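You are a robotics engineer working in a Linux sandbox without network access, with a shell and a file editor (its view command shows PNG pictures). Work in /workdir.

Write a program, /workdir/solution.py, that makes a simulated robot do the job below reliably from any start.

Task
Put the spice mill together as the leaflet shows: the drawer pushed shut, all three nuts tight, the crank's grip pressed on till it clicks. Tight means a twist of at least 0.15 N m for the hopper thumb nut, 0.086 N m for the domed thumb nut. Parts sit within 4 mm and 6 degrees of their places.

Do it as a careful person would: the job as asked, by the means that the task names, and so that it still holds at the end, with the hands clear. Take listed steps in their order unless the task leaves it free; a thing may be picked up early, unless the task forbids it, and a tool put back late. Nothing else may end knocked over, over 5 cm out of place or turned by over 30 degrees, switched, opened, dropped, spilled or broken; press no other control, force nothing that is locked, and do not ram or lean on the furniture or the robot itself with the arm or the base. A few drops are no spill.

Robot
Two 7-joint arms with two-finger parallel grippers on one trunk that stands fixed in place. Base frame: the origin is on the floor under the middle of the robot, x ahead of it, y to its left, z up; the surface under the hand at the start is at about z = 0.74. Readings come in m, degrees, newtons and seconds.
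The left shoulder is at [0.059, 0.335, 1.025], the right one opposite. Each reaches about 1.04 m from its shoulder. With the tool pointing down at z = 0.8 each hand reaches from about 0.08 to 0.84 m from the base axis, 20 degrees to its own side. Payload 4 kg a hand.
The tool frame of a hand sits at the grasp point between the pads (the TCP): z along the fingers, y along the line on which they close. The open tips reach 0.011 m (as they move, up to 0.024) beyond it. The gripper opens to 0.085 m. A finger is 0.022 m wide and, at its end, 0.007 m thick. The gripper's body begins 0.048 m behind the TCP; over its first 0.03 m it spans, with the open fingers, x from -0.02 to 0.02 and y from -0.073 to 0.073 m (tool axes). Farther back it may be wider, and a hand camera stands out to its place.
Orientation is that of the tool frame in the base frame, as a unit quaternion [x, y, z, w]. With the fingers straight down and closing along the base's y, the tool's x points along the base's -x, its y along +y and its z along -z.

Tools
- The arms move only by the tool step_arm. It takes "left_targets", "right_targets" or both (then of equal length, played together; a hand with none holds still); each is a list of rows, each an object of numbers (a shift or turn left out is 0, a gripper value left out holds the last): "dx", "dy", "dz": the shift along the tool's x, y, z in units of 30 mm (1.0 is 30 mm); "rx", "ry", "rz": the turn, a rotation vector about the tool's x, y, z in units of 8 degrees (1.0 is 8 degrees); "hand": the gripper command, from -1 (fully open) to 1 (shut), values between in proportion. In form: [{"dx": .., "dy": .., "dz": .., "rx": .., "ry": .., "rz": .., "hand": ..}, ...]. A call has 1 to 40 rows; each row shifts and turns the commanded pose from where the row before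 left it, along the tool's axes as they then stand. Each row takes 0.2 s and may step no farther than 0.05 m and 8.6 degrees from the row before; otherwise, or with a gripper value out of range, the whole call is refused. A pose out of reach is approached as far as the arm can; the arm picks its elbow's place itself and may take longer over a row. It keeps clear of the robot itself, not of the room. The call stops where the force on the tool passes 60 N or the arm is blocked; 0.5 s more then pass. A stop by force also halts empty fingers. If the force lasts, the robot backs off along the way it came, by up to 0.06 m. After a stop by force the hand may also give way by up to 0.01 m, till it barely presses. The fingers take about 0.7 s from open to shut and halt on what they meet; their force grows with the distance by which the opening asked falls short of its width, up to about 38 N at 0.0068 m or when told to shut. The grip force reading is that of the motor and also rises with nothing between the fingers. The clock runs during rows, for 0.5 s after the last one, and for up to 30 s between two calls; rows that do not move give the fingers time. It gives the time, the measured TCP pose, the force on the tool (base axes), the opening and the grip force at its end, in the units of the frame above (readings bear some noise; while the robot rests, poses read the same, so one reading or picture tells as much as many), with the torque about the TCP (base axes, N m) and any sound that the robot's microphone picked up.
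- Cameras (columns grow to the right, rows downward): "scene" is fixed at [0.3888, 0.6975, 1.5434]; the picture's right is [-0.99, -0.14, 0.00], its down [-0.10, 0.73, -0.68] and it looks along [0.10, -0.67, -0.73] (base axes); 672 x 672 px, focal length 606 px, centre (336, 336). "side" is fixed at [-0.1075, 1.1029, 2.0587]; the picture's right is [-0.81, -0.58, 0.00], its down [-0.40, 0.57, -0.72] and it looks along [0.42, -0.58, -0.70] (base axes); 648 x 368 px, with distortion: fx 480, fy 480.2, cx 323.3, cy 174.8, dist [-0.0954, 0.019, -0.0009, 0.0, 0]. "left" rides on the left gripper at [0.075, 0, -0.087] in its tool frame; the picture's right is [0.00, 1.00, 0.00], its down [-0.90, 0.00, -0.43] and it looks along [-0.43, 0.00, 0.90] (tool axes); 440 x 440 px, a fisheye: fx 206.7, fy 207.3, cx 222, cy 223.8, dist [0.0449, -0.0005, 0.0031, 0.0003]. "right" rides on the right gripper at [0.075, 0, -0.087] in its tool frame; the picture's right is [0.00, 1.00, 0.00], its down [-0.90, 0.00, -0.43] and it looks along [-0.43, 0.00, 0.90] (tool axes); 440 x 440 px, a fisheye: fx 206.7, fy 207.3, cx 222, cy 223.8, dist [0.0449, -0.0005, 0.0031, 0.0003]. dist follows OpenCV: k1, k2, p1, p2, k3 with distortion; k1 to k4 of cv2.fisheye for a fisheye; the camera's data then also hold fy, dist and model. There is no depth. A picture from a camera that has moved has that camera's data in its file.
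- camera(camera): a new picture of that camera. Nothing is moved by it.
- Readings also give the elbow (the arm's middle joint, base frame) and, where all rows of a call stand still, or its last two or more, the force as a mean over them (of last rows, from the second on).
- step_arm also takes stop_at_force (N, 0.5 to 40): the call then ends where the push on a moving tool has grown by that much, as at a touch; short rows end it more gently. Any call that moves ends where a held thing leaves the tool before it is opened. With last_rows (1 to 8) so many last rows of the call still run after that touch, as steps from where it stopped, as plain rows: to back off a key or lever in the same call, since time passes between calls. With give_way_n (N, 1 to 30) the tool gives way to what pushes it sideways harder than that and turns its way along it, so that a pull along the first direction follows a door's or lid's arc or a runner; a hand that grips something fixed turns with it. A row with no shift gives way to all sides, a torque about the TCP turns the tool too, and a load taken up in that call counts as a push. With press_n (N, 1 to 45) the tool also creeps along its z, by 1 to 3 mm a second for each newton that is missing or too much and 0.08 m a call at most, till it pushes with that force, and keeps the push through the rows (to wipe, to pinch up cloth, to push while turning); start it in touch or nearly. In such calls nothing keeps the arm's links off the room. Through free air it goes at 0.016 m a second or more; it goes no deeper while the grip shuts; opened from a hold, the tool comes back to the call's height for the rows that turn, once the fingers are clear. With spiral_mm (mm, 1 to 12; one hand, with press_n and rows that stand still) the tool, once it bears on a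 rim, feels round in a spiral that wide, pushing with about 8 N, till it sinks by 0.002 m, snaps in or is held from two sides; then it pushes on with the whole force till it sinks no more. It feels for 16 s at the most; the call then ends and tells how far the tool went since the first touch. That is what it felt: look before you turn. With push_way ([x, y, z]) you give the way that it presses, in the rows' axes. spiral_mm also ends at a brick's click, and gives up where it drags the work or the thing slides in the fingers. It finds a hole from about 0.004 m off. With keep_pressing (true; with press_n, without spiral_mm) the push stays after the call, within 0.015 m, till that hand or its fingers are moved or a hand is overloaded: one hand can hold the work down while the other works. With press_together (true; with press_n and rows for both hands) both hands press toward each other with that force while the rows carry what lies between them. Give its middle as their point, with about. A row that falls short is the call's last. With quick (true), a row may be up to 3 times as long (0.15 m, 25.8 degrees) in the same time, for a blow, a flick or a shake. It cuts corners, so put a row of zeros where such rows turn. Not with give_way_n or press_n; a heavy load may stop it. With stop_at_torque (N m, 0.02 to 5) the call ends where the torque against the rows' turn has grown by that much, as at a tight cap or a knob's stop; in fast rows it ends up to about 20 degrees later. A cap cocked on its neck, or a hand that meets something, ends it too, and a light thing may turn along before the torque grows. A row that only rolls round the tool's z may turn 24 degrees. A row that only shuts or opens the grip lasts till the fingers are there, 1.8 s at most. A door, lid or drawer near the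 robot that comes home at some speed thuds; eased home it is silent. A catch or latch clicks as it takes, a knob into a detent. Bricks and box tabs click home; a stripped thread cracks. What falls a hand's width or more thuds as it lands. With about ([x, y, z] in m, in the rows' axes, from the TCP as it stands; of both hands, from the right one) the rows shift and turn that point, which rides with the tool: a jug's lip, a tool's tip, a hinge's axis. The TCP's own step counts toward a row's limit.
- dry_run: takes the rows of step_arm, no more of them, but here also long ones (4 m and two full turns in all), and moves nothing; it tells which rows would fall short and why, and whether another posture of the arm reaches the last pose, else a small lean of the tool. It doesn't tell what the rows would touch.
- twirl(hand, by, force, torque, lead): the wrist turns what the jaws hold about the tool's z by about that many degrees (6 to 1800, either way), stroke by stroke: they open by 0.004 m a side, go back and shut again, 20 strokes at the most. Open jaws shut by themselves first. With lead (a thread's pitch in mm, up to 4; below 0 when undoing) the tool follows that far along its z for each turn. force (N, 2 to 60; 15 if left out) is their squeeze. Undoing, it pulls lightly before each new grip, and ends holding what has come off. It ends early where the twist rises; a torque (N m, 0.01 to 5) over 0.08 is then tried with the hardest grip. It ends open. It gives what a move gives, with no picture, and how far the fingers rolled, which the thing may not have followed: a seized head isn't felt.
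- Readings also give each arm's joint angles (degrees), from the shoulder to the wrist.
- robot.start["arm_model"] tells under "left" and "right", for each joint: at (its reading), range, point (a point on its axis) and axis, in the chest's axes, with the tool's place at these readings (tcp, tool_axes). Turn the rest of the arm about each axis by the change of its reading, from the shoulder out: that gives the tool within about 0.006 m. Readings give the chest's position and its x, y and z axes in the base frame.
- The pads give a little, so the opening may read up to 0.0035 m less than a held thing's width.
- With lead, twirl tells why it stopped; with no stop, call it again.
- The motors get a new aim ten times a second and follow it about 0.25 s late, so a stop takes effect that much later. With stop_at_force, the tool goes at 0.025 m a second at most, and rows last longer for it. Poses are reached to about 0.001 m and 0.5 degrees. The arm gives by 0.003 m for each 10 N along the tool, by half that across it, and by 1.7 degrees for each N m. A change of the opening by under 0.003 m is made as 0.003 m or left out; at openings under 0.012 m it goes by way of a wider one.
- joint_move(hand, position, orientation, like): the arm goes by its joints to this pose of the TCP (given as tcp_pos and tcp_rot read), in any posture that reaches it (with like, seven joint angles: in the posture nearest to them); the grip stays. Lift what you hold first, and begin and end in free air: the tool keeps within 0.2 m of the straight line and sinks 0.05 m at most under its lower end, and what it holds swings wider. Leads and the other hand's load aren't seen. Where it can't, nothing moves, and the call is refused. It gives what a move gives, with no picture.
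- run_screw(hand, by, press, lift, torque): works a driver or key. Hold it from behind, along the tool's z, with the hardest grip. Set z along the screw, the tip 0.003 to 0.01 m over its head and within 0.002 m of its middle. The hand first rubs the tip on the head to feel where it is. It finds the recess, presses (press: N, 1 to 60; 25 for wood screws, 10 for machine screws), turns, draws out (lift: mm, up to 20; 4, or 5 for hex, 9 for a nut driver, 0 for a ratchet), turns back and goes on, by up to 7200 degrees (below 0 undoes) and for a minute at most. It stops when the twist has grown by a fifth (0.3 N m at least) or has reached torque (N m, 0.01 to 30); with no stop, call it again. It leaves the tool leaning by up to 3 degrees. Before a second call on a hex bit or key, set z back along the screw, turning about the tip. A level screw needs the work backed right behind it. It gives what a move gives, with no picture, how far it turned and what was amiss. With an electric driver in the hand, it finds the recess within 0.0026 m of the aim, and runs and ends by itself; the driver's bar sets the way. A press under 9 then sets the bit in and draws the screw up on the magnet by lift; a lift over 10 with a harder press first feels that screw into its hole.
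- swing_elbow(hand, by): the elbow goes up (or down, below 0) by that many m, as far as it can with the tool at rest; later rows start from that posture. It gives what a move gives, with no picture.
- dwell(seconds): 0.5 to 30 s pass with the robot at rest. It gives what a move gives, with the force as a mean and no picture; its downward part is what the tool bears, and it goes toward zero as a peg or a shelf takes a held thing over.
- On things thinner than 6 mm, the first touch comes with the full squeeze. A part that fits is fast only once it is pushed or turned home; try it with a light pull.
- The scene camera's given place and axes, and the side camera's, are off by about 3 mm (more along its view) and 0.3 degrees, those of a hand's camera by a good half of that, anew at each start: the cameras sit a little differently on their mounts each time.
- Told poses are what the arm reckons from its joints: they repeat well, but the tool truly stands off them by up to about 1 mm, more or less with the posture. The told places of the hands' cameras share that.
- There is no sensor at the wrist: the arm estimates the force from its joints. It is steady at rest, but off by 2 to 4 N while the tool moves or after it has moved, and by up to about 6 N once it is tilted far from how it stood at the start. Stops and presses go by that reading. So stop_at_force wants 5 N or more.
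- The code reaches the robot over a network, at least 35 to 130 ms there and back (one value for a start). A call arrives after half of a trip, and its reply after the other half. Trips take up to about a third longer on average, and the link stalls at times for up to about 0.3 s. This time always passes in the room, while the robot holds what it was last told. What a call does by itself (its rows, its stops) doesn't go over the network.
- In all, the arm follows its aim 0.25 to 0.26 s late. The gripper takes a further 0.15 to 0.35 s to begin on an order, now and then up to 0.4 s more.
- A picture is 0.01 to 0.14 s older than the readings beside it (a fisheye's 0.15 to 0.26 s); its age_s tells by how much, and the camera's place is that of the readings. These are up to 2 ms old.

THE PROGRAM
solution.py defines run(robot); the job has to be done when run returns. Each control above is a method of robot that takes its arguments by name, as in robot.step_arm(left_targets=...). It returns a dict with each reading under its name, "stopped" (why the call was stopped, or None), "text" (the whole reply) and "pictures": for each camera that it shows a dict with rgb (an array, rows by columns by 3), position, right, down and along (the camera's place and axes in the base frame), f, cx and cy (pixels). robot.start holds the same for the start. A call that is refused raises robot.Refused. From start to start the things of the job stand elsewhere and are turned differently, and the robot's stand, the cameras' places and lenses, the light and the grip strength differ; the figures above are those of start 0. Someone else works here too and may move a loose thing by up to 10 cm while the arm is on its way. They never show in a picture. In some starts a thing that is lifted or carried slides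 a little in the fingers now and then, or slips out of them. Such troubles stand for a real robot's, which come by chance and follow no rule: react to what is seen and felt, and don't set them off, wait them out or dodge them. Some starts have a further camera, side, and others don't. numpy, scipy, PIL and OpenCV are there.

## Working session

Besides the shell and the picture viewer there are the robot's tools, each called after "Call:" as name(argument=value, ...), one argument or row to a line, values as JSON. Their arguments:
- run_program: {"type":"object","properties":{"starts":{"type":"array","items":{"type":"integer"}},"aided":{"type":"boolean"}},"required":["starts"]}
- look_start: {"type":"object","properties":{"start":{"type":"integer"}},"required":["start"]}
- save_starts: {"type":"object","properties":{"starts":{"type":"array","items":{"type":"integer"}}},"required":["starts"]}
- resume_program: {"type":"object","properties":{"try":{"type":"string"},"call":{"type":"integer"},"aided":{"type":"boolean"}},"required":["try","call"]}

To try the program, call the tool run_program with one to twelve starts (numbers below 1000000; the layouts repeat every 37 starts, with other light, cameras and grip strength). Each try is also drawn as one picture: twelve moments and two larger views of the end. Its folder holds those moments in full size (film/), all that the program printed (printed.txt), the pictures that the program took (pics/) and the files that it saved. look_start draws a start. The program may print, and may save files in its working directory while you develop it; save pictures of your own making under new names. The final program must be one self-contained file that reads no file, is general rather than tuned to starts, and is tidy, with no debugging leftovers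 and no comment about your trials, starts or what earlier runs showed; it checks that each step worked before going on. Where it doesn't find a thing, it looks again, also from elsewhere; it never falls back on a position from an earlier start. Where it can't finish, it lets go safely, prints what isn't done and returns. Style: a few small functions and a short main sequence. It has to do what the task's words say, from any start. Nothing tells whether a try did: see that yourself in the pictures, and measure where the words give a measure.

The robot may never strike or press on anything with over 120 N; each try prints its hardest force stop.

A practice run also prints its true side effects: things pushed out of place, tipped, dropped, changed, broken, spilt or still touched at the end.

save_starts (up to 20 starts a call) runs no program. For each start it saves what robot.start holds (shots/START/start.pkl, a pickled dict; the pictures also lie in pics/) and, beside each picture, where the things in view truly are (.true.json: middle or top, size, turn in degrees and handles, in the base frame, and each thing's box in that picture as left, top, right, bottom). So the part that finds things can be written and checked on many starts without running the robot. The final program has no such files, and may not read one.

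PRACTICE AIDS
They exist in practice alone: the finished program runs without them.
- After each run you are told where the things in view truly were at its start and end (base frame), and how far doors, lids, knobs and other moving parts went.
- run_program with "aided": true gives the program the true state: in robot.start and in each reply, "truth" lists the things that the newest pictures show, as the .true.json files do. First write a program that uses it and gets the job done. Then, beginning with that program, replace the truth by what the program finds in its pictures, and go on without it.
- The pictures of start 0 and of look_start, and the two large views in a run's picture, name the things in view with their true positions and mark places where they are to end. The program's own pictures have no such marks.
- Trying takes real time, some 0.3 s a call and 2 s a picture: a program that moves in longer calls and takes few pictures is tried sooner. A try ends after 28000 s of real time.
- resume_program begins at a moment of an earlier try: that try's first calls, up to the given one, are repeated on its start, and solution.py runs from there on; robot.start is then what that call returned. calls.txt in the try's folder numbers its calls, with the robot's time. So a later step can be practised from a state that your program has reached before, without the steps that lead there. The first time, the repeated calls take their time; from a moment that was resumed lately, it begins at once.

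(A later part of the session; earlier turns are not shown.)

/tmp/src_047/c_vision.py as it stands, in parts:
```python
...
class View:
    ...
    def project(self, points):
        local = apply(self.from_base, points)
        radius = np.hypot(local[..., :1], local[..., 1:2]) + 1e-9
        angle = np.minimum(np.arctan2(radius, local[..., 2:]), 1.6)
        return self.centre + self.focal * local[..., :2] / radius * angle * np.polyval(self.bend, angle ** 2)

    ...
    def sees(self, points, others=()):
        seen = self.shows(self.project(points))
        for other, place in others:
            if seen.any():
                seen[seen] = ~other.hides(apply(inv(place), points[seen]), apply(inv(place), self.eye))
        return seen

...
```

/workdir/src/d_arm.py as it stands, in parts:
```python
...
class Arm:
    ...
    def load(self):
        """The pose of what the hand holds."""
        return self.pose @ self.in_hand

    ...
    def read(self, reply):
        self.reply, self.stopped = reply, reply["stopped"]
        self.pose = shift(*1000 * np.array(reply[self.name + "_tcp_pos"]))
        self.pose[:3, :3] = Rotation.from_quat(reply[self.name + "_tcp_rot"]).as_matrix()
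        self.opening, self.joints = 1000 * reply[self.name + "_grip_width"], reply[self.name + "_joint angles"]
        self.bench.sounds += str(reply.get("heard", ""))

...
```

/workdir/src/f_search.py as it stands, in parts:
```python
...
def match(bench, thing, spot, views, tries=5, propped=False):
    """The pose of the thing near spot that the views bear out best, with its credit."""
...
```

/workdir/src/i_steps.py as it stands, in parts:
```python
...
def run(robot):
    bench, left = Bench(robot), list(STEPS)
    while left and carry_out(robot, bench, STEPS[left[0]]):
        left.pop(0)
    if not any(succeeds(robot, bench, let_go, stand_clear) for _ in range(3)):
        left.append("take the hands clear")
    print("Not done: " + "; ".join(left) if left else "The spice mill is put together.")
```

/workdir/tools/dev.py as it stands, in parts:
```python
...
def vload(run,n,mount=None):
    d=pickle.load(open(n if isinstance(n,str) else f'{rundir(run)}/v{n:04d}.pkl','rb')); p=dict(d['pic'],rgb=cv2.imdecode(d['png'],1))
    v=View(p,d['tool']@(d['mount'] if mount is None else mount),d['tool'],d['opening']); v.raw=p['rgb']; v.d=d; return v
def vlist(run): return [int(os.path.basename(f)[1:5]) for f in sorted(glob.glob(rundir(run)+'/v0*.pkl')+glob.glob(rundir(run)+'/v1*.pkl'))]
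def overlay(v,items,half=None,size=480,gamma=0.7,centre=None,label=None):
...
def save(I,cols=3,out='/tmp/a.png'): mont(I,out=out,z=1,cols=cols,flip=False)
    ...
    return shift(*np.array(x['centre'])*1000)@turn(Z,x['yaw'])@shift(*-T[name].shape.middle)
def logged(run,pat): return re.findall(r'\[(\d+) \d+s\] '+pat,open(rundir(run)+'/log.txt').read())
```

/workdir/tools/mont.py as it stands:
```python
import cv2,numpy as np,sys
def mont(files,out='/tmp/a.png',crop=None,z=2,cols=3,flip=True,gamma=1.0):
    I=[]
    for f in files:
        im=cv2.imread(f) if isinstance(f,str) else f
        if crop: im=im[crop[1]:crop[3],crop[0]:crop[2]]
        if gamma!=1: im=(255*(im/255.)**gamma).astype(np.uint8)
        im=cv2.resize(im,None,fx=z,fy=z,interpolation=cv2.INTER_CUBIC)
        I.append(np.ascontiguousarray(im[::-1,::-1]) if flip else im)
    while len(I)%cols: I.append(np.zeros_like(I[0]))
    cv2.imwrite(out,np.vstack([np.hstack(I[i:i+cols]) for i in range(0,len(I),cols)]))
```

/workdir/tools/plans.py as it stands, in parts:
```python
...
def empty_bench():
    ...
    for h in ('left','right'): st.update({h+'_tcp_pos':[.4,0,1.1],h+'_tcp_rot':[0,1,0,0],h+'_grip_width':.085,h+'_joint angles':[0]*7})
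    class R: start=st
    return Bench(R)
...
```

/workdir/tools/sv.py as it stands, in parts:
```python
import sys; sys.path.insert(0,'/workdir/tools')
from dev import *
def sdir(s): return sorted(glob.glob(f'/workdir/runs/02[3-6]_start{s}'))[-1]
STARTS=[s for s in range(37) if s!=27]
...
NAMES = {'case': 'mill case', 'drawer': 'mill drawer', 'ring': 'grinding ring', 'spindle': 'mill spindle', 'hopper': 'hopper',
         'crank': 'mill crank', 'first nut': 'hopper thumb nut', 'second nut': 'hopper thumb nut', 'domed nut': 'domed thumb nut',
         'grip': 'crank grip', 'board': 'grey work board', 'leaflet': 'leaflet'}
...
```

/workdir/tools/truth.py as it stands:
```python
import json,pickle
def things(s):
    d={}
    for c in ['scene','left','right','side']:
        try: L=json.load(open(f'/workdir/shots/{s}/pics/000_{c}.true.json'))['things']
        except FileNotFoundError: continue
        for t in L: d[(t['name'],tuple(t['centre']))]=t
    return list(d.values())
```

```bash
cd /workdir && sed -i 's/    class R: start=st/    class R: start=st; Refused=KeyError/' tools/plans.py; (OMP_NUM_THREADS=1 python3 tools/plans.py "range(0,37,2)" > /tmp/p0.out 2>&1 &) ; OMP_NUM_THREADS=1 timeout 560 python3 tools/plans.py "range(1,37,2)" > /tmp/p1.out 2>&1; grep -c layout /tmp/p0.out /tmp/p1.out; grep -B3 -E "TROUBLE|NO |Error" /tmp/p0.out /tmp/p1.out | cut -c1-160 | head -30; cat /tmp/p0.out /tmp/p1.out | grep -E "move|carry" | awk '{print $1,$2}' | sort | uniq -c | tr '\n' ';'
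```

```text
/tmp/p0.out:16
/tmp/p1.out:16
     22 carry case;      6 move crank;     17 move domed;      6 move drawer;      7 move first;     38 move grip;      8 move hopper;     12 move ring;     10 move second;     19 move spindle;
```

Call:
run_program(
  starts=[141,143,145,146,147,129,133,148,150,152,155,159],
  aided=true,
)

```text
start 141: the program ran to its end; ended at 1652 s after 887 calls; force stops 0; side effects: none; picture: runs/048_start141/film.png
truly, at the start (base frame, m): mill case middle [0.563, 0.018, 0.794], turned -106.0 degrees; mill drawer middle [0.346, 0.154, 0.774], turned -49.0 degrees; grinding ring middle [0.524, 0.248, 0.76], turned -69.0 degrees; mill spindle middle [0.599, 0.212, 0.795], turned 151.0 degrees; hopper middle [0.541, -0.212, 0.779], turned -89.0 degrees; mill crank middle [0.351, -0.151, 0.77], turned -92.0 degrees; hopper thumb nut middle [0.461, -0.148, 0.76], turned -94.0 degrees; hopper thumb nut middle [0.38, -0.374, 0.748], turned -146.0 degrees; domed thumb nut middle [0.438, 0.033, 0.762], turned 158.0 degrees; crank grip middle [0.249, -0.351, 0.752], turned -24.0 degrees; grey work board middle [0.437, 0.013, 0.75], turned -92.0 degrees; leaflet middle [0.792, -0.122, 0.873], turned -91.0 degrees
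truly, at the end (base frame, m): mill case middle [0.548, 0.111, 0.794], turned -79.0 degrees; mill drawer middle [0.535, 0.108, 0.782], turned -79.0 degrees; grinding ring middle [0.549, 0.111, 0.826], turned -53.0 degrees; mill spindle middle [0.508, 0.113, 0.832], turned 71.0 degrees; hopper middle [0.37, 0.105, 0.779], turned 120.0 degrees; mill crank middle [0.351, -0.15, 0.77], turned -92.0 degrees; hopper thumb nut middle [0.462, -0.148, 0.76], turned -94.0 degrees; hopper thumb nut middle [0.38, -0.374, 0.748], turned -146.0 degrees; domed thumb nut middle [0.394, -0.022, 0.762], turned 128.0 degrees; crank grip middle [0.249, -0.351, 0.752], turned -24.0 degrees

start 143: the program ran to its end; ended at 1281 s after 737 calls; force stops 0; side effects: none; picture: runs/048_start143/film.png
truly, at the start (base frame, m): mill case middle [0.587, 0.014, 0.794], turned -95.0 degrees; mill drawer middle [0.466, 0.255, 0.774], turned 134.0 degrees; grinding ring middle [0.606, 0.179, 0.76], turned -53.0 degrees; mill spindle middle [0.618, 0.243, 0.795], turned 28.0 degrees; hopper middle [0.625, -0.181, 0.779], turned -95.0 degrees; mill crank middle [0.458, -0.143, 0.77], turned -95.0 degrees; hopper thumb nut middle [0.482, -0.013, 0.76], turned 82.0 degrees; hopper thumb nut middle [0.733, -0.186, 0.751], turned -97.0 degrees; domed thumb nut middle [0.376, 0.053, 0.75], turned -94.0 degrees; crank grip middle [0.519, -0.253, 0.765], turned -79.0 degrees; grey work board middle [0.552, 0.017, 0.75], turned -95.0 degrees
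truly, at the end (base frame, m): mill case middle [0.628, -0.055, 0.794], turned -151.0 degrees; mill drawer middle [0.622, -0.042, 0.782], turned -151.0 degrees; grinding ring middle [0.628, -0.055, 0.826], turned -35.0 degrees; mill spindle middle [0.629, -0.055, 0.861], turned 9.0 degrees; hopper middle [0.711, -0.18, 0.782], turned -114.0 degrees; mill crank middle [0.458, -0.143, 0.77], turned -95.0 degrees; hopper thumb nut middle [0.482, -0.013, 0.76], turned 82.0 degrees; hopper thumb nut middle [0.738, -0.187, 0.751], turned -114.0 degrees; domed thumb nut middle [0.376, 0.053, 0.75], turned -94.0 degrees; crank grip middle [0.521, -0.253, 0.764], turned -43.0 degrees; impeller middle [0.529, -0.695, 0.758], turned -90.0 degrees

start 145: the program ran to its end; ended at 2560 s after 1484 calls; force stops 0; side effects: sm crank on the floor; picture: runs/048_start145/film.png
truly, at the start (base frame, m): mill case middle [0.581, 0.12, 0.794], turned -5.0 degrees; mill drawer middle [0.49, 0.371, 0.774], turned -162.0 degrees; grinding ring middle [0.461, 0.151, 0.76], turned 116.0 degrees; mill spindle middle [0.66, 0.29, 0.795], turned 47.0 degrees; hopper middle [0.704, -0.07, 0.779], turned 117.0 degrees; mill crank middle [0.486, -0.042, 0.77], turned -90.0 degrees; hopper thumb nut middle [0.446, -0.113, 0.76], turned -86.0 degrees; hopper thumb nut middle [0.793, 0.076, 0.748], turned 45.0 degrees; domed thumb nut middle [0.668, -0.203, 0.75], turned 170.0 degrees; crank grip middle [0.494, -0.204, 0.753], turned 155.0 degrees; grey work board middle [0.566, 0.124, 0.75], turned -90.0 degrees
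truly, at the end (base frame, m): mill case middle [0.581, 0.085, 0.794], turned -2.0 degrees; mill drawer middle [0.581, 0.07, 0.782], turned -2.0 degrees; grinding ring middle [0.581, 0.084, 0.826], turned 94.0 degrees; mill spindle middle [0.581, 0.084, 0.861], turned 27.0 degrees; hopper middle [0.58, 0.084, 0.845], turned 42.0 degrees; mill crank middle [0.251, -0.129, 0.01], turned 52.0 degrees; hopper thumb nut middle [0.641, 0.061, 0.826], turned -56.0 degrees; hopper thumb nut middle [0.523, 0.032, 0.837], turned 8.0 degrees; domed thumb nut middle [0.686, -0.271, 0.75], turned 169.0 degrees; crank grip middle [0.494, -0.204, 0.753], turned 155.0 degrees; impeller middle [0.579, -0.645, 0.758], turned -90.0 degrees

start 146: the program ran to its end; ended at 1210 s after 788 calls; force stops 0; side effects: none; picture: runs/048_start146/film.png
truly, at the start (base frame, m): mill case middle [0.474, -0.006, 0.794], turned -87.0 degrees; mill drawer middle [0.344, 0.167, 0.774], turned 33.0 degrees; grinding ring middle [0.54, 0.309, 0.756], turned 105.0 degrees; mill spindle middle [0.476, 0.134, 0.795], turned 99.0 degrees; hopper middle [0.54, -0.193, 0.779], turned -87.0 degrees; mill crank middle [0.369, -0.18, 0.77], turned -87.0 degrees; hopper thumb nut middle [0.324, -0.225, 0.76], turned 41.0 degrees; hopper thumb nut middle [0.38, -0.353, 0.748], turned -160.0 degrees; domed thumb nut middle [0.441, -0.297, 0.762], turned 103.0 degrees; crank grip middle [0.626, -0.031, 0.752], turned 12.0 degrees; grey work board middle [0.439, -0.008, 0.75], turned -87.0 degrees
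truly, at the end (base frame, m): mill case middle [0.477, -0.006, 0.794], turned -87.0 degrees; mill drawer middle [0.463, -0.006, 0.782], turned -87.0 degrees; grinding ring middle [0.478, -0.006, 0.826], turned -19.0 degrees; mill spindle middle [0.477, -0.005, 0.861], turned -160.0 degrees; hopper middle [0.437, -0.172, 0.788], turned -134.0 degrees; mill crank middle [0.369, -0.18, 0.77], turned -87.0 degrees; hopper thumb nut middle [0.324, -0.225, 0.76], turned 41.0 degrees; hopper thumb nut middle [0.38, -0.353, 0.748], turned -160.0 degrees; domed thumb nut middle [0.441, -0.297, 0.762], turned 103.0 degrees; crank grip middle [0.626, -0.031, 0.752], turned 12.0 degrees

start 147: the program ran to its end; ended at 1744 s after 1141 calls; force stops 0; side effects: none; picture: runs/048_start147/film.png
truly, at the start (base frame, m): mill case middle [0.621, 0.085, 0.794], turned -88.0 degrees; mill drawer middle [0.465, 0.155, 0.774], turned 175.0 degrees; grinding ring middle [0.758, 0.132, 0.757], turned 153.0 degrees; mill spindle middle [0.675, 0.271, 0.795], turned 12.0 degrees; hopper middle [0.72, -0.151, 0.779], turned -106.0 degrees; mill crank middle [0.511, -0.085, 0.77], turned -88.0 degrees; hopper thumb nut middle [0.41, -0.051, 0.748], turned -53.0 degrees; hopper thumb nut middle [0.565, -0.333, 0.748], turned -168.0 degrees; domed thumb nut middle [0.575, -0.105, 0.762], turned 63.0 degrees; crank grip middle [0.485, -0.248, 0.753], turned -150.0 degrees; grey work board middle [0.586, 0.084, 0.75], turned -88.0 degrees
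truly, at the end (base frame, m): mill case middle [0.628, 0.018, 0.794], turned -148.0 degrees; mill drawer middle [0.621, 0.03, 0.782], turned -148.0 degrees; grinding ring middle [0.628, 0.017, 0.826], turned 54.0 degrees; mill spindle middle [0.628, 0.019, 0.862], turned 76.0 degrees; hopper middle [0.628, 0.019, 0.845], turned -102.0 degrees; mill crank middle [0.639, 0.062, 0.885], turned 76.0 degrees; hopper thumb nut middle [0.645, 0.094, 0.837], turned -80.0 degrees; hopper thumb nut middle [0.611, -0.058, 0.837], turned -150.0 degrees; domed thumb nut middle [0.629, 0.022, 0.909], turned 66.0 degrees; crank grip middle [0.793, 0.024, 0.752], turned 42.0 degrees

start 129: the program ran to its end; ended at 2377 s after 1456 calls; force stops 0; side effects: none; picture: runs/048_start129/film.png
truly, at the start (base frame, m): mill case middle [0.353, -0.039, 0.794], turned 167.0 degrees; mill drawer middle [0.396, 0.195, 0.774], turned 85.0 degrees; grinding ring middle [0.512, 0.175, 0.76], turned 98.0 degrees; mill spindle middle [0.539, -0.047, 0.795], turned 33.0 degrees; hopper middle [0.517, -0.242, 0.779], turned -96.0 degrees; mill crank middle [0.35, -0.201, 0.77], turned -96.0 degrees; hopper thumb nut middle [0.412, -0.359, 0.751], turned 174.0 degrees; hopper thumb nut middle [0.495, 0.001, 0.76], turned -50.0 degrees; domed thumb nut middle [0.383, -0.264, 0.762], turned 156.0 degrees; crank grip middle [0.464, -0.073, 0.765], turned 0.0 degrees; grey work board middle [0.447, -0.043, 0.75], turned -96.0 degrees
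truly, at the end (base frame, m): mill case middle [0.354, -0.041, 0.794], turned 168.0 degrees; mill drawer middle [0.358, -0.028, 0.782], turned 168.0 degrees; grinding ring middle [0.355, -0.042, 0.826], turned 107.0 degrees; mill spindle middle [0.355, -0.043, 0.861], turned -150.0 degrees; hopper middle [0.355, -0.042, 0.845], turned -147.0 degrees; mill crank middle [0.375, -0.079, 0.879], turned -60.0 degrees; hopper thumb nut middle [0.446, -0.234, 0.763], turned -17.0 degrees; hopper thumb nut middle [0.288, -0.083, 0.837], turned -18.0 degrees; domed thumb nut middle [0.355, -0.043, 0.909], turned -148.0 degrees; crank grip middle [0.4, -0.116, 0.903], turned 92.0 degrees; impeller thumb nut middle [0.529, -0.69, 0.754], turned -90.0 degrees; impeller middle [0.429, -0.745, 0.758], turned -90.0 degrees

start 133: the program ran to its end; ended at 4567 s after 2690 calls; force stops 0; side effects: none; picture: runs/048_start133/film.png
truly, at the start (base frame, m): mill case middle [0.527, -0.028, 0.794], turned 167.0 degrees; mill drawer middle [0.355, 0.077, 0.774], turned -79.0 degrees; grinding ring middle [0.65, 0.227, 0.758], turned 51.0 degrees; mill spindle middle [0.715, -0.052, 0.768], turned 104.0 degrees; hopper middle [0.594, -0.227, 0.779], turned 103.0 degrees; mill crank middle [0.415, -0.18, 0.77], turned -88.0 degrees; hopper thumb nut middle [0.523, 0.151, 0.76], turned -161.0 degrees; hopper thumb nut middle [0.444, 0.142, 0.76], turned -2.0 degrees; domed thumb nut middle [0.34, -0.148, 0.762], turned -165.0 degrees; crank grip middle [0.472, -0.223, 0.765], turned -6.0 degrees; grey work board middle [0.489, -0.01, 0.75], turned -88.0 degrees; leaflet middle [0.819, 0.108, 0.873], turned -85.0 degrees
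truly, at the end (base frame, m): mill case middle [0.527, -0.028, 0.794], turned 167.0 degrees; mill drawer middle [0.505, 0.135, 0.804], turned -29.0 degrees; grinding ring middle [0.527, -0.028, 0.826], turned -17.0 degrees; mill spindle middle [0.494, 0.164, 0.795], turned 53.0 degrees; hopper middle [0.594, -0.227, 0.779], turned 103.0 degrees; mill crank middle [0.415, -0.18, 0.77], turned -88.0 degrees; hopper thumb nut middle [0.409, 0.218, 0.76], turned -142.0 degrees; hopper thumb nut middle [0.417, 0.13, 0.76], turned 0.0 degrees; domed thumb nut middle [0.34, -0.148, 0.762], turned -165.0 degrees; crank grip middle [0.472, -0.225, 0.764], turned -42.0 degrees

start 148: the program ran to its end; ended at 3820 s after 2244 calls; force stops 0; side effects: none; picture: runs/048_start148/film.png
truly, at the start (base frame, m): mill case middle [0.664, 0.124, 0.794], turned 76.0 degrees; mill drawer middle [0.685, 0.33, 0.774], turned -3.0 degrees; grinding ring middle [0.624, 0.007, 0.76], turned 91.0 degrees; mill spindle middle [0.6, 0.378, 0.795], turned 96.0 degrees; hopper middle [0.63, -0.166, 0.779], turned -96.0 degrees; mill crank middle [0.457, -0.038, 0.77], turned -96.0 degrees; hopper thumb nut middle [0.367, 0.11, 0.751], turned -96.0 degrees; hopper thumb nut middle [0.406, 0.167, 0.76], turned -137.0 degrees; domed thumb nut middle [0.492, 0.161, 0.762], turned -119.0 degrees; crank grip middle [0.529, -0.124, 0.765], turned 111.0 degrees; grey work board middle [0.553, 0.12, 0.75], turned -96.0 degrees
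truly, at the end (base frame, m): mill case middle [0.537, 0.114, 0.794], turned 146.0 degrees; mill drawer middle [0.544, 0.126, 0.782], turned 146.0 degrees; grinding ring middle [0.537, 0.114, 0.826], turned 101.0 degrees; mill spindle middle [0.537, 0.115, 0.862], turned 14.0 degrees; hopper middle [0.537, 0.115, 0.845], turned -168.0 degrees; mill crank middle [0.527, 0.158, 0.885], turned 104.0 degrees; hopper thumb nut middle [0.382, 0.191, 0.751], turned 2.0 degrees; hopper thumb nut middle [0.613, 0.13, 0.837], turned -111.0 degrees; domed thumb nut middle [0.536, 0.118, 0.909], turned -19.0 degrees; crank grip middle [0.589, 0.182, 0.77], turned 72.0 degrees; impeller middle [0.529, -0.695, 0.758], turned -90.0 degrees

start 150: the program ran to its end; ended at 1394 s after 814 calls; force stops 0; side effects: none; picture: runs/048_start150/film.png
truly, at the start (base frame, m): mill case middle [0.578, 0.143, 0.794], turned -90.0 degrees; mill drawer middle [0.402, 0.261, 0.774], turned -39.0 degrees; grinding ring middle [0.605, 0.023, 0.76], turned -108.0 degrees; mill spindle middle [0.753, 0.208, 0.775], turned -163.0 degrees; hopper middle [0.611, -0.089, 0.779], turned -8.0 degrees; mill crank middle [0.464, -0.024, 0.77], turned -90.0 degrees; hopper thumb nut middle [0.576, 0.264, 0.76], turned 4.0 degrees; hopper thumb nut middle [0.405, -0.148, 0.76], turned -83.0 degrees; domed thumb nut middle [0.473, -0.255, 0.75], turned -168.0 degrees; crank grip middle [0.56, -0.259, 0.753], turned 102.0 degrees; grey work board middle [0.543, 0.143, 0.75], turned -90.0 degrees
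truly, at the end (base frame, m): mill case middle [0.544, 0.127, 0.794], turned -134.0 degrees; mill drawer middle [0.535, 0.138, 0.782], turned -134.0 degrees; grinding ring middle [0.544, 0.127, 0.826], turned -95.0 degrees; mill spindle middle [0.545, 0.127, 0.861], turned 94.0 degrees; hopper middle [0.649, 0.048, 0.788], turned 63.0 degrees; mill crank middle [0.464, -0.024, 0.77], turned -90.0 degrees; hopper thumb nut middle [0.576, 0.264, 0.76], turned 4.0 degrees; hopper thumb nut middle [0.405, -0.148, 0.76], turned -83.0 degrees; domed thumb nut middle [0.473, -0.255, 0.75], turned -168.0 degrees; crank grip middle [0.56, -0.259, 0.753], turned 102.0 degrees; impeller middle [0.529, -0.695, 0.758], turned -90.0 degrees

start 152: the program ran to its end; ended at 1965 s after 1178 calls; force stops 0; side effects: none; picture: runs/048_start152/film.png
truly, at the start (base frame, m): mill case middle [0.559, 0.001, 0.794], turned -91.0 degrees; mill drawer middle [0.525, 0.182, 0.774], turned -14.0 degrees; grinding ring middle [0.529, -0.114, 0.76], turned -1.0 degrees; mill spindle middle [0.65, 0.214, 0.795], turned -106.0 degrees; hopper middle [0.552, -0.32, 0.776], turned -32.0 degrees; mill crank middle [0.441, -0.164, 0.77], turned -91.0 degrees; hopper thumb nut middle [0.427, -0.286, 0.76], turned -27.0 degrees; hopper thumb nut middle [0.741, 0.029, 0.748], turned -111.0 degrees; domed thumb nut middle [0.373, -0.157, 0.762], turned 140.0 degrees; crank grip middle [0.676, -0.011, 0.764], turned 15.0 degrees; grey work board middle [0.524, 0.001, 0.75], turned -91.0 degrees; impeller thumb nut middle [0.629, -0.69, 0.754], turned -90.0 degrees; impeller middle [0.529, -0.745, 0.758], turned -90.0 degrees
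truly, at the end (base frame, m): mill case middle [0.566, 0.003, 0.794], turned -92.0 degrees; mill drawer middle [0.552, 0.004, 0.782], turned -92.0 degrees; grinding ring middle [0.565, 0.005, 0.826], turned -153.0 degrees; mill spindle middle [0.566, 0.003, 0.862], turned -152.0 degrees; hopper middle [0.566, 0.003, 0.845], turned 133.0 degrees; mill crank middle [0.587, -0.036, 0.885], turned -62.0 degrees; hopper thumb nut middle [0.619, -0.054, 0.837], turned 25.0 degrees; hopper thumb nut middle [0.513, 0.061, 0.837], turned -123.0 degrees; domed thumb nut middle [0.568, 0.0, 0.909], turned 117.0 degrees; crank grip middle [0.608, -0.075, 0.894], turned 161.0 degrees

start 155: the program ran to its end; ended at 2469 s after 1424 calls; force stops 0; side effects: none; picture: runs/048_start155/film.png
truly, at the start (base frame, m): mill case middle [0.58, -0.017, 0.794], turned -95.0 degrees; mill drawer middle [0.472, 0.16, 0.774], turned 11.0 degrees; grinding ring middle [0.626, 0.269, 0.76], turned -149.0 degrees; mill spindle middle [0.774, 0.052, 0.749], turned -106.0 degrees; hopper middle [0.626, -0.301, 0.779], turned 64.0 degrees; mill crank middle [0.451, -0.174, 0.77], turned -95.0 degrees; hopper thumb nut middle [0.424, -0.345, 0.748], turned 90.0 degrees; hopper thumb nut middle [0.703, -0.056, 0.76], turned 123.0 degrees; domed thumb nut middle [0.469, -0.025, 0.762], turned 11.0 degrees; crank grip middle [0.369, -0.268, 0.765], turned -104.0 degrees; grey work board middle [0.545, -0.014, 0.75], turned -95.0 degrees
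truly, at the end (base frame, m): mill case middle [0.581, -0.018, 0.794], turned -94.0 degrees; mill drawer middle [0.568, -0.016, 0.782], turned -94.0 degrees; grinding ring middle [0.582, -0.017, 0.826], turned 177.0 degrees; mill spindle middle [0.581, -0.017, 0.861], turned -154.0 degrees; hopper middle [0.581, -0.018, 0.845], turned 131.0 degrees; mill crank middle [0.531, -0.062, 0.828], turned -78.0 degrees; hopper thumb nut middle [0.633, -0.077, 0.837], turned -109.0 degrees; hopper thumb nut middle [0.53, 0.041, 0.837], turned 175.0 degrees; domed thumb nut middle [0.531, -0.162, 0.762], turned 28.0 degrees; crank grip middle [0.37, -0.269, 0.764], turned -69.0 degrees

start 159: the program ran to its end; ended at 2258 s after 1308 calls; force stops 0; side effects: none; picture: runs/048_start159/film.png
truly, at the start (base frame, m): mill case middle [0.686, 0.129, 0.794], turned 81.0 degrees; mill drawer middle [0.517, 0.048, 0.774], turned 2.0 degrees; grinding ring middle [0.761, 0.013, 0.76], turned 3.0 degrees; mill spindle middle [0.634, 0.253, 0.795], turned -167.0 degrees; hopper middle [0.716, -0.131, 0.779], turned -89.0 degrees; mill crank middle [0.545, -0.112, 0.77], turned -89.0 degrees; hopper thumb nut middle [0.466, -0.137, 0.76], turned 61.0 degrees; hopper thumb nut middle [0.528, -0.299, 0.748], turned -77.0 degrees; domed thumb nut middle [0.677, 0.004, 0.762], turned -17.0 degrees; crank grip middle [0.489, -0.211, 0.765], turned -133.0 degrees; grey work board middle [0.621, 0.057, 0.75], turned -89.0 degrees
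truly, at the end (base frame, m): mill case middle [0.536, 0.067, 0.794], turned 108.0 degrees; mill drawer middle [0.549, 0.072, 0.782], turned 108.0 degrees; grinding ring middle [0.536, 0.068, 0.826], turned -22.0 degrees; mill spindle middle [0.536, 0.067, 0.861], turned 152.0 degrees; hopper middle [0.537, 0.067, 0.845], turned 153.0 degrees; mill crank middle [0.638, -0.062, 0.763], turned -94.0 degrees; hopper thumb nut middle [0.605, 0.032, 0.837], turned 78.0 degrees; hopper thumb nut middle [0.467, 0.103, 0.837], turned -39.0 degrees; domed thumb nut middle [0.678, 0.006, 0.762], turned -13.0 degrees; crank grip middle [0.488, -0.21, 0.764], turned -169.0 degrees
```

```bash
cd /workdir; cat > /tmp/d7.py <<'E'
import sys; sys.path.insert(0,'/workdir/tools')
from dev import *
from sv import NAMES
for d in sorted(glob.glob('/workdir/runs/'+sys.argv[1]+'_*')):
    L=open(d+'/log.txt').read().split('\n'); vs=vlist(d); print('==',d[-3:])
    ev=[(int(m.group(1)),m.group(2)) for l in L if (m:=re.match(r'\[(\d+) \d+s\] ((?:DROP|TROUBLE|GAVE|CRASH|STEP).*)',l))]
    for i,(n,e) in enumerate(ev):
        if e.startswith('DROP'):
            m=re.match(r'DROP (.*?) (\d+) of (\d+) sole (\d+) mill (\d+) \[(.*)\]',e); name=m.group(1); p=np.array(m.group(6).split(),float); best=None
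            for v in [v for v in vs if v>n][:8]:
                D=pickle.load(open(f'{d}/v{v:04d}.pkl','rb'))
                for t in D['truth'] or []:
                    c=np.array(t['centre'])*1000
                    if t['name']==NAMES[name] and not any(q is not None and k!=name and NAMES[k]==NAMES[name] and np.linalg.norm(q[:3,3]-c)<16 for k,q in D['poses'].items()): best=c,t['tilt'],np.hypot(*(c-D['poses']['case'][:3,3])[:2])
            rest=list(itertools.takewhile(lambda x:not x[1].startswith('STEP'),ev[i+2:]))
            print(f' {n} {name} {m.group(2)}/{m.group(3)} h{int(m.group(4))-752} mill{m.group(5)} ->',best and f'went {np.hypot(*(best[0]-p)[:2]):.0f} z{best[0][2]:.0f} tilt {best[1]} mill{best[2]:.0f}', 'FAIL' if any('GAVE' in x[1] for x in rest) else 'ok', list(dict.fromkeys(re.sub(r" \[.*|TROUBLE |the ","",x[1])[:34] for x in rest if 'TROUBLE' in x[1]))[:3] or '')
        elif e.startswith('GAVE') and not any(x[1].startswith('DROP') for x in itertools.takewhile(lambda x:not x[1].startswith('STEP'),ev[:i][::-1])): print('  ',n,e,'| no drop |',ev[i-1][1][8:60])
        elif e.startswith('CRASH'): print('  CRASH')
E
OMP_NUM_THREADS=1 python3 /tmp/d7.py 048
```

```text
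== 129
 111 drawer 5/15 h90 mill207 -> went 35 z774 tilt 0 mill227 ok 
 222 ring 1/19 h90 mill252 -> went 20 z760 tilt 0 mill270 ok 
 306 spindle 5/14 h80 mill75 -> went 72 z761 tilt 98 mill117 ok ['spindle is not where it was']
 492 hopper 5/19 h83 mill131 -> went 60 z779 tilt 0 mill186 ok 
 576 first nut 14/24 h88 mill118 -> went 40 z760 tilt 0 mill147 ok 
 667 second nut 29/38 h34 mill202 -> went 14 z763 tilt 50 mill215 FAIL ['second nut was not found', 'second nut is not where it was']
 1065 crank 2/15 h93 mill66 -> went 78 z758 tilt 175 mill143 ok 
 1362 grip 5/28 h15 mill180 -> went 26 z764 tilt 76 mill201 ok 
== 133
 151 drawer 9/20 h59 mill198 -> went 54 z789 tilt 16 mill222 FAIL ['drawer was not found', 'there is no way to take hold of dr']
   1783 GAVE UP push the drawer shut | no drop | the drawer is not shut ['shut_drawer']
 1798 ring 0/20 h59 mill280 -> went 26 z756 tilt 26 mill281 ok ['ring is not where it was', 'ring slipped out of fingers']
 2251 spindle 16/29 h61 mill147 -> None FAIL ['fingers met something at spindle', 'left hand did not get to its goal:', 'right hand did not get to its goal']
== 141
 161 drawer 0/11 h90 mill210 -> went 19 z774 tilt 0 mill226 ok 
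 338 spindle 6/14 h84 mill73 -> went 36 z795 tilt 0 mill109 ok 
 417 hopper 13/20 h164 mill39 -> went 18 z845 tilt 0 mill57 FAIL ['hopper was not found', 'hopper did not go down on its seat']
== 143
 187 drawer 9/14 h89 mill146 -> went 41 z774 tilt 0 mill187 ok 
 391 hopper 9/18 h166 mill49 -> went 63 z793 tilt 91 mill112 FAIL ['hopper was not found', 'right hand did not get to its goal']
== 145
 180 drawer 26/31 h90 mill182 -> went 41 z774 tilt 0 mill221 ok 
 407 ring 4/12 h90 mill68 -> went 46 z760 tilt 0 mill114 ok 
 571 hopper 2/18 h85 mill126 -> went 36 z779 tilt 0 mill163 ok 
 734 first nut 18/23 h116 mill66 -> went 57 z826 tilt 0 mill65 FAIL ['first nut was not found']
 1077 second nut 10/15 h25 mill148 -> went 46 z760 tilt 0 mill151 ok 
 1177 crank 11/27 h19 mill149 -> went 257 z10 tilt 0 mill394 FAIL ['crank was not found', 'case was not found']
== 146
 128 drawer 6/20 h90 mill233 -> went 18 z774 tilt 0 mill226 ok ['drawer is not where it was']
 285 ring 13/25 h90 mill302 -> went 82 z748 tilt 180 mill354 ok 
 373 spindle 5/11 h96 mill35 -> went 130 z761 tilt 98 mill165 ok 
 486 hopper 5/19 h84 mill116 -> went 49 z788 tilt 78 mill164 FAIL ['hopper was not found']
== 147
 179 drawer 1/9 h90 mill174 -> went 19 z774 tilt 0 mill193 ok 
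 311 ring 24/31 h90 mill155 -> went 10 z760 tilt 0 mill156 ok 
 396 spindle 7/17 h73 mill111 -> went 43 z795 tilt 0 mill152 ok ['spindle slipped out of fingers']
 565 hopper 2/19 h82 mill140 -> went 15 z779 tilt 0 mill155 ok 
 714 crank 13/33 h27 mill199 -> went 44 z762 tilt 0 mill164 ok ['case was not found']
 933 grip 9/18 h13 mill259 -> went 97 z758 tilt 137 mill355 FAIL ['case was not found', 'grip is not on its seat']
== 148
 249 domed nut 3/13 h90 mill159 -> went 63 z762 tilt 0 mill176 ok ['domed nut slipped out of fingers']
 474 drawer 8/18 h90 mill172 -> went 48 z774 tilt 0 mill200 ok 
 716 ring 1/11 h90 mill105 -> went 32 z760 tilt 0 mill137 ok ['ring slipped out of fingers']
 911 spindle 11/16 h58 mill233 -> went 40 z795 tilt 0 mill273 ok 
 1031 hopper 8/20 h102 mill100 -> went 55 z779 tilt 0 mill154 ok 
   1509 GAVE UP tighten the first hopper nut | no drop | the first nut was not found ['mount', 'fetch']
 1528 second nut 0/24 h32 mill138 -> went 57 z760 tilt 0 mill137 ok 
 1659 crank 9/25 h103 mill154 -> went 49 z762 tilt 0 mill155 ok 
   2240 GAVE UP press the grip on | no drop | there is no way to take hold of the grip ['grip_only
== 150
 207 ring 0/10 h76 mill103 -> went 19 z760 tilt 0 mill121 ok 
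 341 spindle 4/28 h58 mill196 -> went 99 z776 tilt 54 mill239 ok 
 507 hopper 12/18 h164 mill19 -> went 112 z788 tilt 78 mill131 FAIL ['hopper was not found']
== 152
 196 drawer 5/17 h90 mill185 -> went 35 z774 tilt 0 mill177 ok 
 341 ring 4/11 h90 mill52 -> went 47 z760 tilt 0 mill99 ok ['ring slipped out of fingers']
 576 hopper 22/32 h35 mill160 -> went 52 z779 tilt 0 mill164 ok 
 716 first nut 10/16 h100 mill92 -> went 54 z760 tilt 0 mill129 ok 
 888 crank 9/18 h133 mill89 -> went 67 z762 tilt 0 mill156 ok 
 999 domed nut 2/28 h47 mill250 -> went 63 z762 tilt 0 mill276 ok 
 1087 grip 18/24 h21 mill177 -> went 20 z764 tilt 78 mill172 ok 
== 155
 122 domed nut 7/12 h59 mill147 -> went 18 z762 tilt 0 mill139 ok 
 313 spindle 4/15 h60 mill118 -> went 149 z749 tilt 98 mill213 ok ['spindle slipped out of fingers']
 571 hopper 3/21 h63 mill184 -> went 54 z779 tilt 0 mill232 ok 
 691 first nut 1/20 h33 mill315 -> went 93 z748 tilt 180 mill402 ok 
 868 second nut 2/17 h71 mill95 -> went 17 z760 tilt 0 mill102 ok 
 968 crank 8/13 h169 mill18 -> went 55 z828 tilt 0 mill68 FAIL ['crank was not found']
== 159
 150 drawer 7/13 h89 mill181 -> went 67 z774 tilt 0 mill179 ok 
 312 ring 2/12 h90 mill214 -> went 40 z760 tilt 0 mill242 ok 
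 461 spindle 2/19 h58 mill173 -> went 45 z795 tilt 0 mill192 ok 
 565 hopper 10/20 h118 mill57 -> went 55 z779 tilt 0 mill110 ok 
 681 first nut 0/24 h32 mill328 -> went 40 z748 tilt 0 mill367 ok 
 840 crank 9/20 h122 mill96 -> went 86 z763 tilt 90 mill165 FAIL ['crank was not found']
```

```bash
cd /workdir && L(){ awk -v a=$2 -v b=$3 '{n=substr($1,2)+0} n>=a && n<=b' runs/048_start$1/log.txt | grep -vE "^Trouble|sheet|checkpoint" | grep -E "${4:-.}" | cut -c1-${5:-190}; }; echo 145; L 145 1177 1484 "case|TROUB"|head -12; echo 147; L 147 714 1141 "TROUB|search|closer|FAILED|plan_move|left " | head -30; echo 148; L 148 1100 1300 "TROUB|search|closer|FAILED|plan_move|STEP" | head -20;  L 148 1 1100 "first nut" | head -12
```

```text
145
[1177 2019s] TROUBLE the crank slipped (test) ['fit_crank', 'mount', 'fetch', 'set_aside', 'put_down', 'go', 'follow']
[1221 2069s] confirm case 0.62 moved [-1.6  0.1  0. ] 0.1 err [-0.6  0.5  0.4] tilt 0 dyaw -0.5 
[1255 2148s] confirm case 0.75 moved [ 0.3 -0.6 -0. ] 0.0 err [-0.2 -0.   0.4] tilt 0 dyaw -0.5 
[1255 2148s] TROUBLE the crank was not found ['fit_crank', 'mount', 'fetch']
[1295 2189s] confirm case 0.58 moved [0. 0. 0.] 0.0 err [-0.2 -0.   0.4] tilt 0 dyaw -0.5 FAILED
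[1295 2189s] search case None 0.45  
[1295 2189s] TROUBLE the case was not found ['survey']
[1339 2255s] confirm case 0.62 moved [-0.3  0.6  0. ] 0.0 err [-0.5  0.5  0.4] tilt 0 dyaw -0.5 
[1404 2425s] confirm case 0.74 moved [ 0.1 -0.4 -0. ] 0.0 err [-0.4  0.1  0.4] tilt 0 dyaw -0.4 
[1404 2425s] TROUBLE the crank was not found ['fit_crank', 'mount', 'fetch']
[1444 2468s] confirm case 0.60 moved [-0.   0.7  0. ] 0.1 err [-0.5  0.8  0.4] tilt 0 dyaw -0.5 
[1478 2550s] confirm case 0.75 moved [ 0.3 -0.7 -0. ] 0.2 err [-0.1  0.1  0.4] tilt 0 dyaw -0.4 
147
[714 1120s] TROUBLE the crank slipped (test) ['fit_crank', 'mount', 'fetch', 'set_aside', 'put_down', 'go', 'follow']
[754 1165s] confirm case 0.55 moved [0. 0. 0.] 0.0 err [ 0.4 -1.9  0.4] tilt 0 dyaw 0.4 FAILED
[754 1165s] search case None 0.42  
[754 1165s] TROUBLE the case was not found ['survey']
[798 1224s] confirm case 0.57 moved [0. 0. 0.] 0.0 err [ 0.4 -1.9  0.4] tilt 0 dyaw 0.4 FAILED
[798 1224s] search case [628.2  18.5 752. ] yaw 32.4 tilt 0.0 0.47 err [0.3 1.  0.4] tilt 0 dyaw -179.6 
[798 1224s] search crank [459.  -72.5 752. ] yaw -15.1 tilt 0.0 0.80 err [-0.2  1.6 -0.2] tilt 0 dyaw -0.1 
[836 1314s] left crank credit 0.61 err [-1.1 -1.3  3.8] tilt 6 dyaw 0.3
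[866 1370s] left domed nut credit 0.72 err [ 0.5 -0.2 -0.8] tilt 1 yaw 66.0
[866 1370s] plan_move grip right from [ 492.2 -262.9  751.8] yaw 49.3 tilt 83.9 to 118 to [ 480.6 -166.8  752. ] yaw 120.0 tilt 0.0 leans 36 50 w 27 1s
[874 1381s] TROUBLE the fingers met something at the grip ['grip_only', 'mount', 'fetch', 'set_aside', 'pick', 'come_down']
[918 1429s] confirm case 0.60 moved [0. 0. 0.] 0.0 err [0.4 0.5 0.4] tilt 0 dyaw 0.3 FAILED
[918 1429s] search case [627.6  18.3 752. ] yaw -147.6 tilt 0.0 0.48 err [-0.6 -0.2  0.4] tilt 0 dyaw 0.4 
[918 1429s] plan_move grip right from [ 493.  -262.9  752.2] yaw 45.6 tilt 85.7 to 120 to [ 480.3 -167.   752. ] yaw 120.0 tilt 0.0 leans 38 50 w 27 1s
[933 1463s] TROUBLE the grip slipped (test) ['grip_only', 'mount', 'fetch', 'set_aside', 'put_down', 'go', 'follow']
[977 1511s] confirm case 0.56 moved [0. 0. 0.] 0.0 err [-0.6 -0.2  0.4] tilt 0 dyaw 0.4 FAILED
[977 1511s] search case None 0.45  
[977 1511s] TROUBLE the case was not found ['survey']
[1021 1569s] confirm case 0.55 moved [0. 0. 0.] 0.0 err [-0.6 -0.2  0.4] tilt 0 dyaw 0.4 FAILED
[1021 1569s] search case None 0.44  
[1021 1569s] TROUBLE the case was not found ['survey']
[1065 1626s] confirm case 0.58 moved [0. 0. 0.] 0.0 err [-0.6 -0.2  0.4] tilt 0 dyaw 0.4 FAILED
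[1065 1626s] search case [627.6  18.5 752. ] yaw -147.6 tilt 0.0 0.48 err [-0.5 -0.1  0.4] tilt 0 dyaw 0.4 
[1065 1626s] search grip [ 426.4 -286.1  771.5] yaw -89.1 tilt 137.5 to 89 0.79 err [-1.6  1.  -0. ] tilt 137 yaw 40.0 
[1065 1626s] plan_move grip right from [ 426.4 -286.1  771.5] yaw -89.1 tilt 137.5 to 89 to [ 483.5 -183.6  761.2] yaw 100.0 tilt 80.0 to 100 leans 28 30 w 27 1s
[1087 1668s] plan_move grip right from [ 483.9 -183.3  761.3] yaw 101.2 tilt 79.3 to 101 to [ 480.4 -165.9  752. ] yaw 120.0 tilt 0.0 leans 39 40 w 27 1s
[1109 1694s] pick grip left [ 480.7 -166.2  752. ] yaw 120.0 tilt 0.0
[1137 1736s] TROUBLE the grip is not on its seat ['grip_only', 'mount', 'leave']
148
[1108 1851s] closer second nut [407.7 166.6 752. ] yaw -0.0 tilt 0.0 0.51 err [ 1.9 -0.3  0.7] tilt 0 yaw -137.0
[1138 1930s] STEP tighten the first hopper nut
[1153 1954s] TROUBLE the first nut was not found ['mount', 'fetch']
[1197 2005s] confirm case 0.56 moved [0. 0. 0.] 0.0 err [-0.  -0.3  0.4] tilt 0 dyaw -0.1 FAILED
[1197 2005s] confirm second nut 0.50 moved [0. 0. 0.] 0.0 err [ 1.9 -0.3  0.7] tilt 0 yaw -137.0 FAILED
[1197 2005s] search case [534.4 113.  752. ] yaw 145.0 tilt 0.0 0.52 err [-0.1 -0.1  0.4] tilt 0 dyaw -0.0 
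[1197 2005s] search first nut [405.4 164.7 752. ] yaw 0.0 tilt 0.0 0.61 err [-0.4 -2.1  0.7] tilt 0 yaw -137.0 [array([405.4, 164.7, 752. ]), array([405.4, 164.7, 752. ])]
[1197 2005s] search second nut [405.5 164.8 752. ] yaw -0.1 tilt 0.0 0.60 err [-0.3 -2.   0.7] tilt 0 yaw -137.0 [array([405.5, 164.8, 752. ]), array([405.5, 164.8, 752. ])]
[1197 2005s] closer first nut None 0.00 
[1227 2082s] closer second nut [407.5 167.6 752. ] yaw 0.0 tilt 0.0 0.51 err [1.7 0.8 0.7] tilt 0 yaw -137.0
[1242 2109s] TROUBLE the first nut was not found ['mount', 'fetch']
[1286 2159s] confirm second nut 0.59 moved [0. 0. 0.] 0.0 err [1.7 0.8 0.7] tilt 0 yaw -137.0 FAILED
[1286 2159s] search first nut [405.8 165.2 752. ] yaw -0.0 tilt 0.0 0.59 err [-0.  -1.7  0.7] tilt 0 yaw -137.0 [array([405.8, 165.2, 752. ])]
[1286 2159s] search second nut [410.3 165.3 754.6] yaw 0.9 tilt 13.4 to 177 0.60 err [ 2.4 -1.4  3.1] tilt 0 yaw -137.0 [array([410.3, 165.3, 754.6]), array([406. , 165.1, 752. ])]
[1286 2159s] closer first nut None 0.00 
[62 85s] search first nut [405.4 165.1 752. ] yaw -0.1 tilt 0.0 0.64 err [-0.4 -1.7  0.7] tilt 0 yaw -137.0 [array([405.4, 165.1, 752. ])]
[62 85s] closer first nut None 0.00 
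[120 189s] search first nut [405.2 165.3 752. ] yaw -0.0 tilt 0.0 0.58 err [-0.7 -1.5  0.7] tilt 0 yaw -137.0 [array([405.2, 165.3, 752. ]), array([376.5, 110.9, 750.6])]
[137 239s] closer first nut None 0.20 
[196 326s] search first nut [405.8 165.2 752. ] yaw -0.2 tilt 0.0 0.53 err [-0.  -1.6  0.7] tilt 0 yaw -137.0 [array([405.8, 165.2, 752. ]), array([405.8, 165.2, 752. ])]
[196 326s] closer first nut None 0.00 
[293 494s] search first nut [405.5 165.3 752. ] yaw -0.0 tilt 0.0 0.56 err [-0.4 -1.5  0.7] tilt 0 yaw -137.0 [array([405.5, 165.3, 752. ]), array([405.5, 165.3, 752. ])]
[309 538s] closer first nut None 0.00 
[409 699s] search first nut [405.2 165.1 752. ] yaw -0.0 tilt 0.0 0.58 err [-0.6 -1.8  0.7] tilt 0 yaw -137.0 [array([405.2, 165.1, 752. ])]
[409 699s] closer first nut None 0.00 
[514 887s] search first nut [405.8 165.2 752. ] yaw -0.1 tilt 0.0 0.55 err [ 0.  -1.6  0.7] tilt 0 yaw -137.0 [array([405.8, 165.2, 752. ]), array([405.8, 165.2, 752. ])]
[514 887s] closer first nut None 0.00 
```

```bash
cd /workdir && cat > /tmp/L <<'E'
#!/bin/bash
# run a b [pattern] [width]
awk -v a=$2 -v b=$3 '{n=substr($1,2)+0} n>=a && n<=b' /workdir/runs/$1/log.txt | grep -vE "^Trouble|sheet|checkpoint" | grep -E "${4:-.}" | cut -c1-${5:-190}
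E
cat > /tmp/C <<'E'
#!/bin/bash
awk -v a=$2 -v b=$3 '$1>=a && $1<=b' /workdir/runs/$1/calllog.txt | sed "s/{'//; s/_targets'//; s/ G=[^ ]*//; s/T=.*j=\[[^]]*\]//" | cut -c1-${4:-170}
E
chmod +x /tmp/L /tmp/C; /tmp/L 048_start145 1140 1180 "plan_move|pick|hand|DROP"; /tmp/C 048_start145 1172 1184; echo; /tmp/L 048_start148 1780 1960 "grip|TROUB" | head -20
cat > /tmp/near.py <<'E'
# nearest views of a true thing: run a b name
import sys; sys.path.insert(0,'/workdir/tools')
from dev import *
from sv import NAMES
def shots(run,a,b,name,k=3,at=None,half=75):
    out=[]
    for n in vlist(run):
        if a<=n<=b:
            v=vload(run,n)
            cs=[np.array(at,float)] if at is not None else [np.array(t['centre'])*1000 for t in v.d['truth'] or [] if t['name']==NAMES[name]]
            for c in cs:
                if v.sees(c[None])[0]: out.append((np.linalg.norm(v.eye-c),n,v,c))
    out.sort(key=first)
    return [overlay(v,[],half=half*200/d,size=400,centre=v.project(c),label=f'{run[-3:]} {n} {name}') for d,n,v,c in out[:k]]
if __name__=='__main__':
    save(sum([shots(*eval(a)) for a in sys.argv[1:]],[]),cols=4)
E
OMP_NUM_THREADS=1 python3 /tmp/near.py "'048_start148',60,140,'first nut',4,(367,110,751),40" "'048_start129',667,760,'second nut',2,(446,-234,763),50" "'048_start148',1780,1960,'grip',2" "'048_start133',151,260,'drawer',2,None,110" "'048_start159',840,960,'crank',2" "'048_start146',486,600,'hopper',2,None,110" "'048_start143',391,500,'hopper',2,None,110"
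```

```text
[1140 1955s] in hand second nut [-0.  0. -0.] [0. 0. 0.] support 0.73 64 w 22.0 err [-0.3 -0.3 -0.3] tilt 0 yaw 8.0
[1158 1976s] plan_move crank right from [438.6  33.1 752. ] yaw -100.0 tilt 0.0 to [439.9  60.4 752. ] yaw 100.0 tilt 0.0 leans 15 15 w 22 3s
[1158 1976s] pick crank right [438.6  33.1 752. ] yaw -100.0 tilt 0.0
[1173 2000s] in hand crank [-0.1  0.2 -0. ] [ 0.  0. -0.] support 0.66 132 w 22.0 err [ 0.6 -0.7 -0.2] tilt 0 dyaw 0.0
[1175 2003s] in hand crank [-0.3 -0.   0.3] [ 0.  -1.4 -0. ] support 0.63 133 w 22.0 err [ 0.9 -1.3  0.7] tilt 0 dyaw 0.1
[1177 2019s] DROP crank 11 of 27 sole 771 mill 149 [437.8  47.1 773.4]
1172 2000.0 step_arm right: 1} p=[438.7  27.1 778.9] w=22.0 F=[0.5, 0.3, 0.4]   
1174 2002.6 step_arm right: 4} p=[439.   27.4 793.2] w=22.0 F=[2.2, -0.8, -1.0]   
1176 dry 'every row is in reach'
1177 2019.4 step_arm right: 15} p=[438.9  47.9 801.1] w=30.4 F=[1.6, -1.3, -1.6]   [('heard', 'thud, thud')]
1178 2020.5 step_arm right: 1} p=[438.7  48.1 801. ] w=40.4 F=[1.6, -1.2, -1.5]   
1179 2021.9 step_arm right: 4} p=[436.9  49.3 841.5] w=40.4 F=[1.4, 0.2, -0.2]   
1180 dry 'every row is in reach'
1181 2027.5 step_arm right: 24} p=[ 330.2 -419.9 1041. ] w=40.4 F=[1.7, 0.0, -0.7]   
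1182 2028.3 joint_move hand': 'right'} p=[ 330.5 -420.  1039.9] w=40.4 F=[2.2, -0.4, -0.3]   
1183 2030.9 joint_move hand': 'right'} p=[ 330.4 -419.9 1039.7] w=40.4 F=[1.4, -1.2, -1.2]   
1184 2032.4 step_arm left: 1} p=[ 330.2  420.  1039.6] w=85.2 F=[-0.8, 0.7, -0.8]   

[1790 3067s] TROUBLE the domed nut did not go down on its seat ['mount', 'lower']
[1839 3124s] confirm grip 0.75 moved [-0.  -0.2 -0.2] 0.9 err [ 0.1 -0.6 -0.3] tilt 78 yaw 76.0 
[1892 3281s] STEP press the grip on
[1892 3281s] plan_move grip right from [ 524.2 -107.2  760.3] yaw -68.9 tilt 78.5 to -68 to [ 529.4 -111.8  752. ] yaw 120.0 tilt 0.0 leans 39 40 w 27 1s
[1892 3281s] pick grip right [ 524.2 -107.2  760.3] yaw -68.9 tilt 78.5 to -68
[1901 3296s] confirm grip 0.77 moved [ 0.6 -1.5  0. ] 0.8 err [ 0.9 -2.1 -0.4] tilt 78 yaw 76.0 
[1903 3298s] confirm grip 0.80 moved [ 0.2 -0.7  0.3] 1.5 err [ 1.2 -2.7  0.3] tilt 78 yaw 76.0 
[1907 3303s] in hand grip [ 0.3 -0.  -0.2] [-0. -0. -0.] support 0.59 38 w 26.6 err [ 1.3 -3.   0.3] tilt 78 yaw 77.0
[1909 3304s] in hand grip [-0.1  0.  -0.1] [-0. -0. -0.] support 0.56 38 w 26.6 err [ 1.1 -3.1 -0.1] tilt 78 yaw 77.0
[1913 3312s] in hand grip [-0.2  0.   0.2] [-0. -0.  0.] support 0.56 39 w 26.6 err [ 1.4 -1.1  1.8] tilt 1 yaw -68.0
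[1918 3318s] confirm grip 0.91 moved [-0.2 -0.6  0. ] 0.0 err [ 1.  -1.3  0.2] tilt 0 yaw -68.0 
[1918 3318s] pick grip left [ 529.2 -112.3  752. ] yaw 120.0 tilt 0.0
[1927 3334s] confirm grip 0.84 moved [-1.7 -0.6  0. ] 0.0 err [-0.7 -1.9  0.2] tilt 0 yaw -68.0 
[1929 3336s] confirm grip 0.78 moved [0.1 0.1 0. ] 0.0 err [-0.6 -1.8  0.2] tilt 0 yaw -68.0 
[1933 3340s] in hand grip [-0.4  0.  -0. ] [-0.  0. -0.] support 0.63 66 w 26.3 err [-0.7 -1.3  0.2] tilt 0 yaw -68.0
[1935 3342s] in hand grip [ 0.   0.  -0.3] [-0.   0.1  0. ] support 0.69 66 w 26.3 err [-1.1 -1.2  0.3] tilt 0 yaw -68.0
[1939 3350s] in hand grip [ 0.   0.  -0.1] [0. 0. 0.] support 0.75 66 w 26.3 err [-0.5 -1.8  0.8] tilt 0 yaw -42.0
[1941 3352s] in hand grip [ 0. -0.  0.] [0.  0.1 0. ] support 0.73 67 w 26.3 err [-1.  -0.8  0.6] tilt 0 yaw -42.0
[1943 3356s] sink grip -1.0
[1943 3356s] leave grip at [ 0.5  0.1 -1. ] yaw 0.0 tilt 0.1
```

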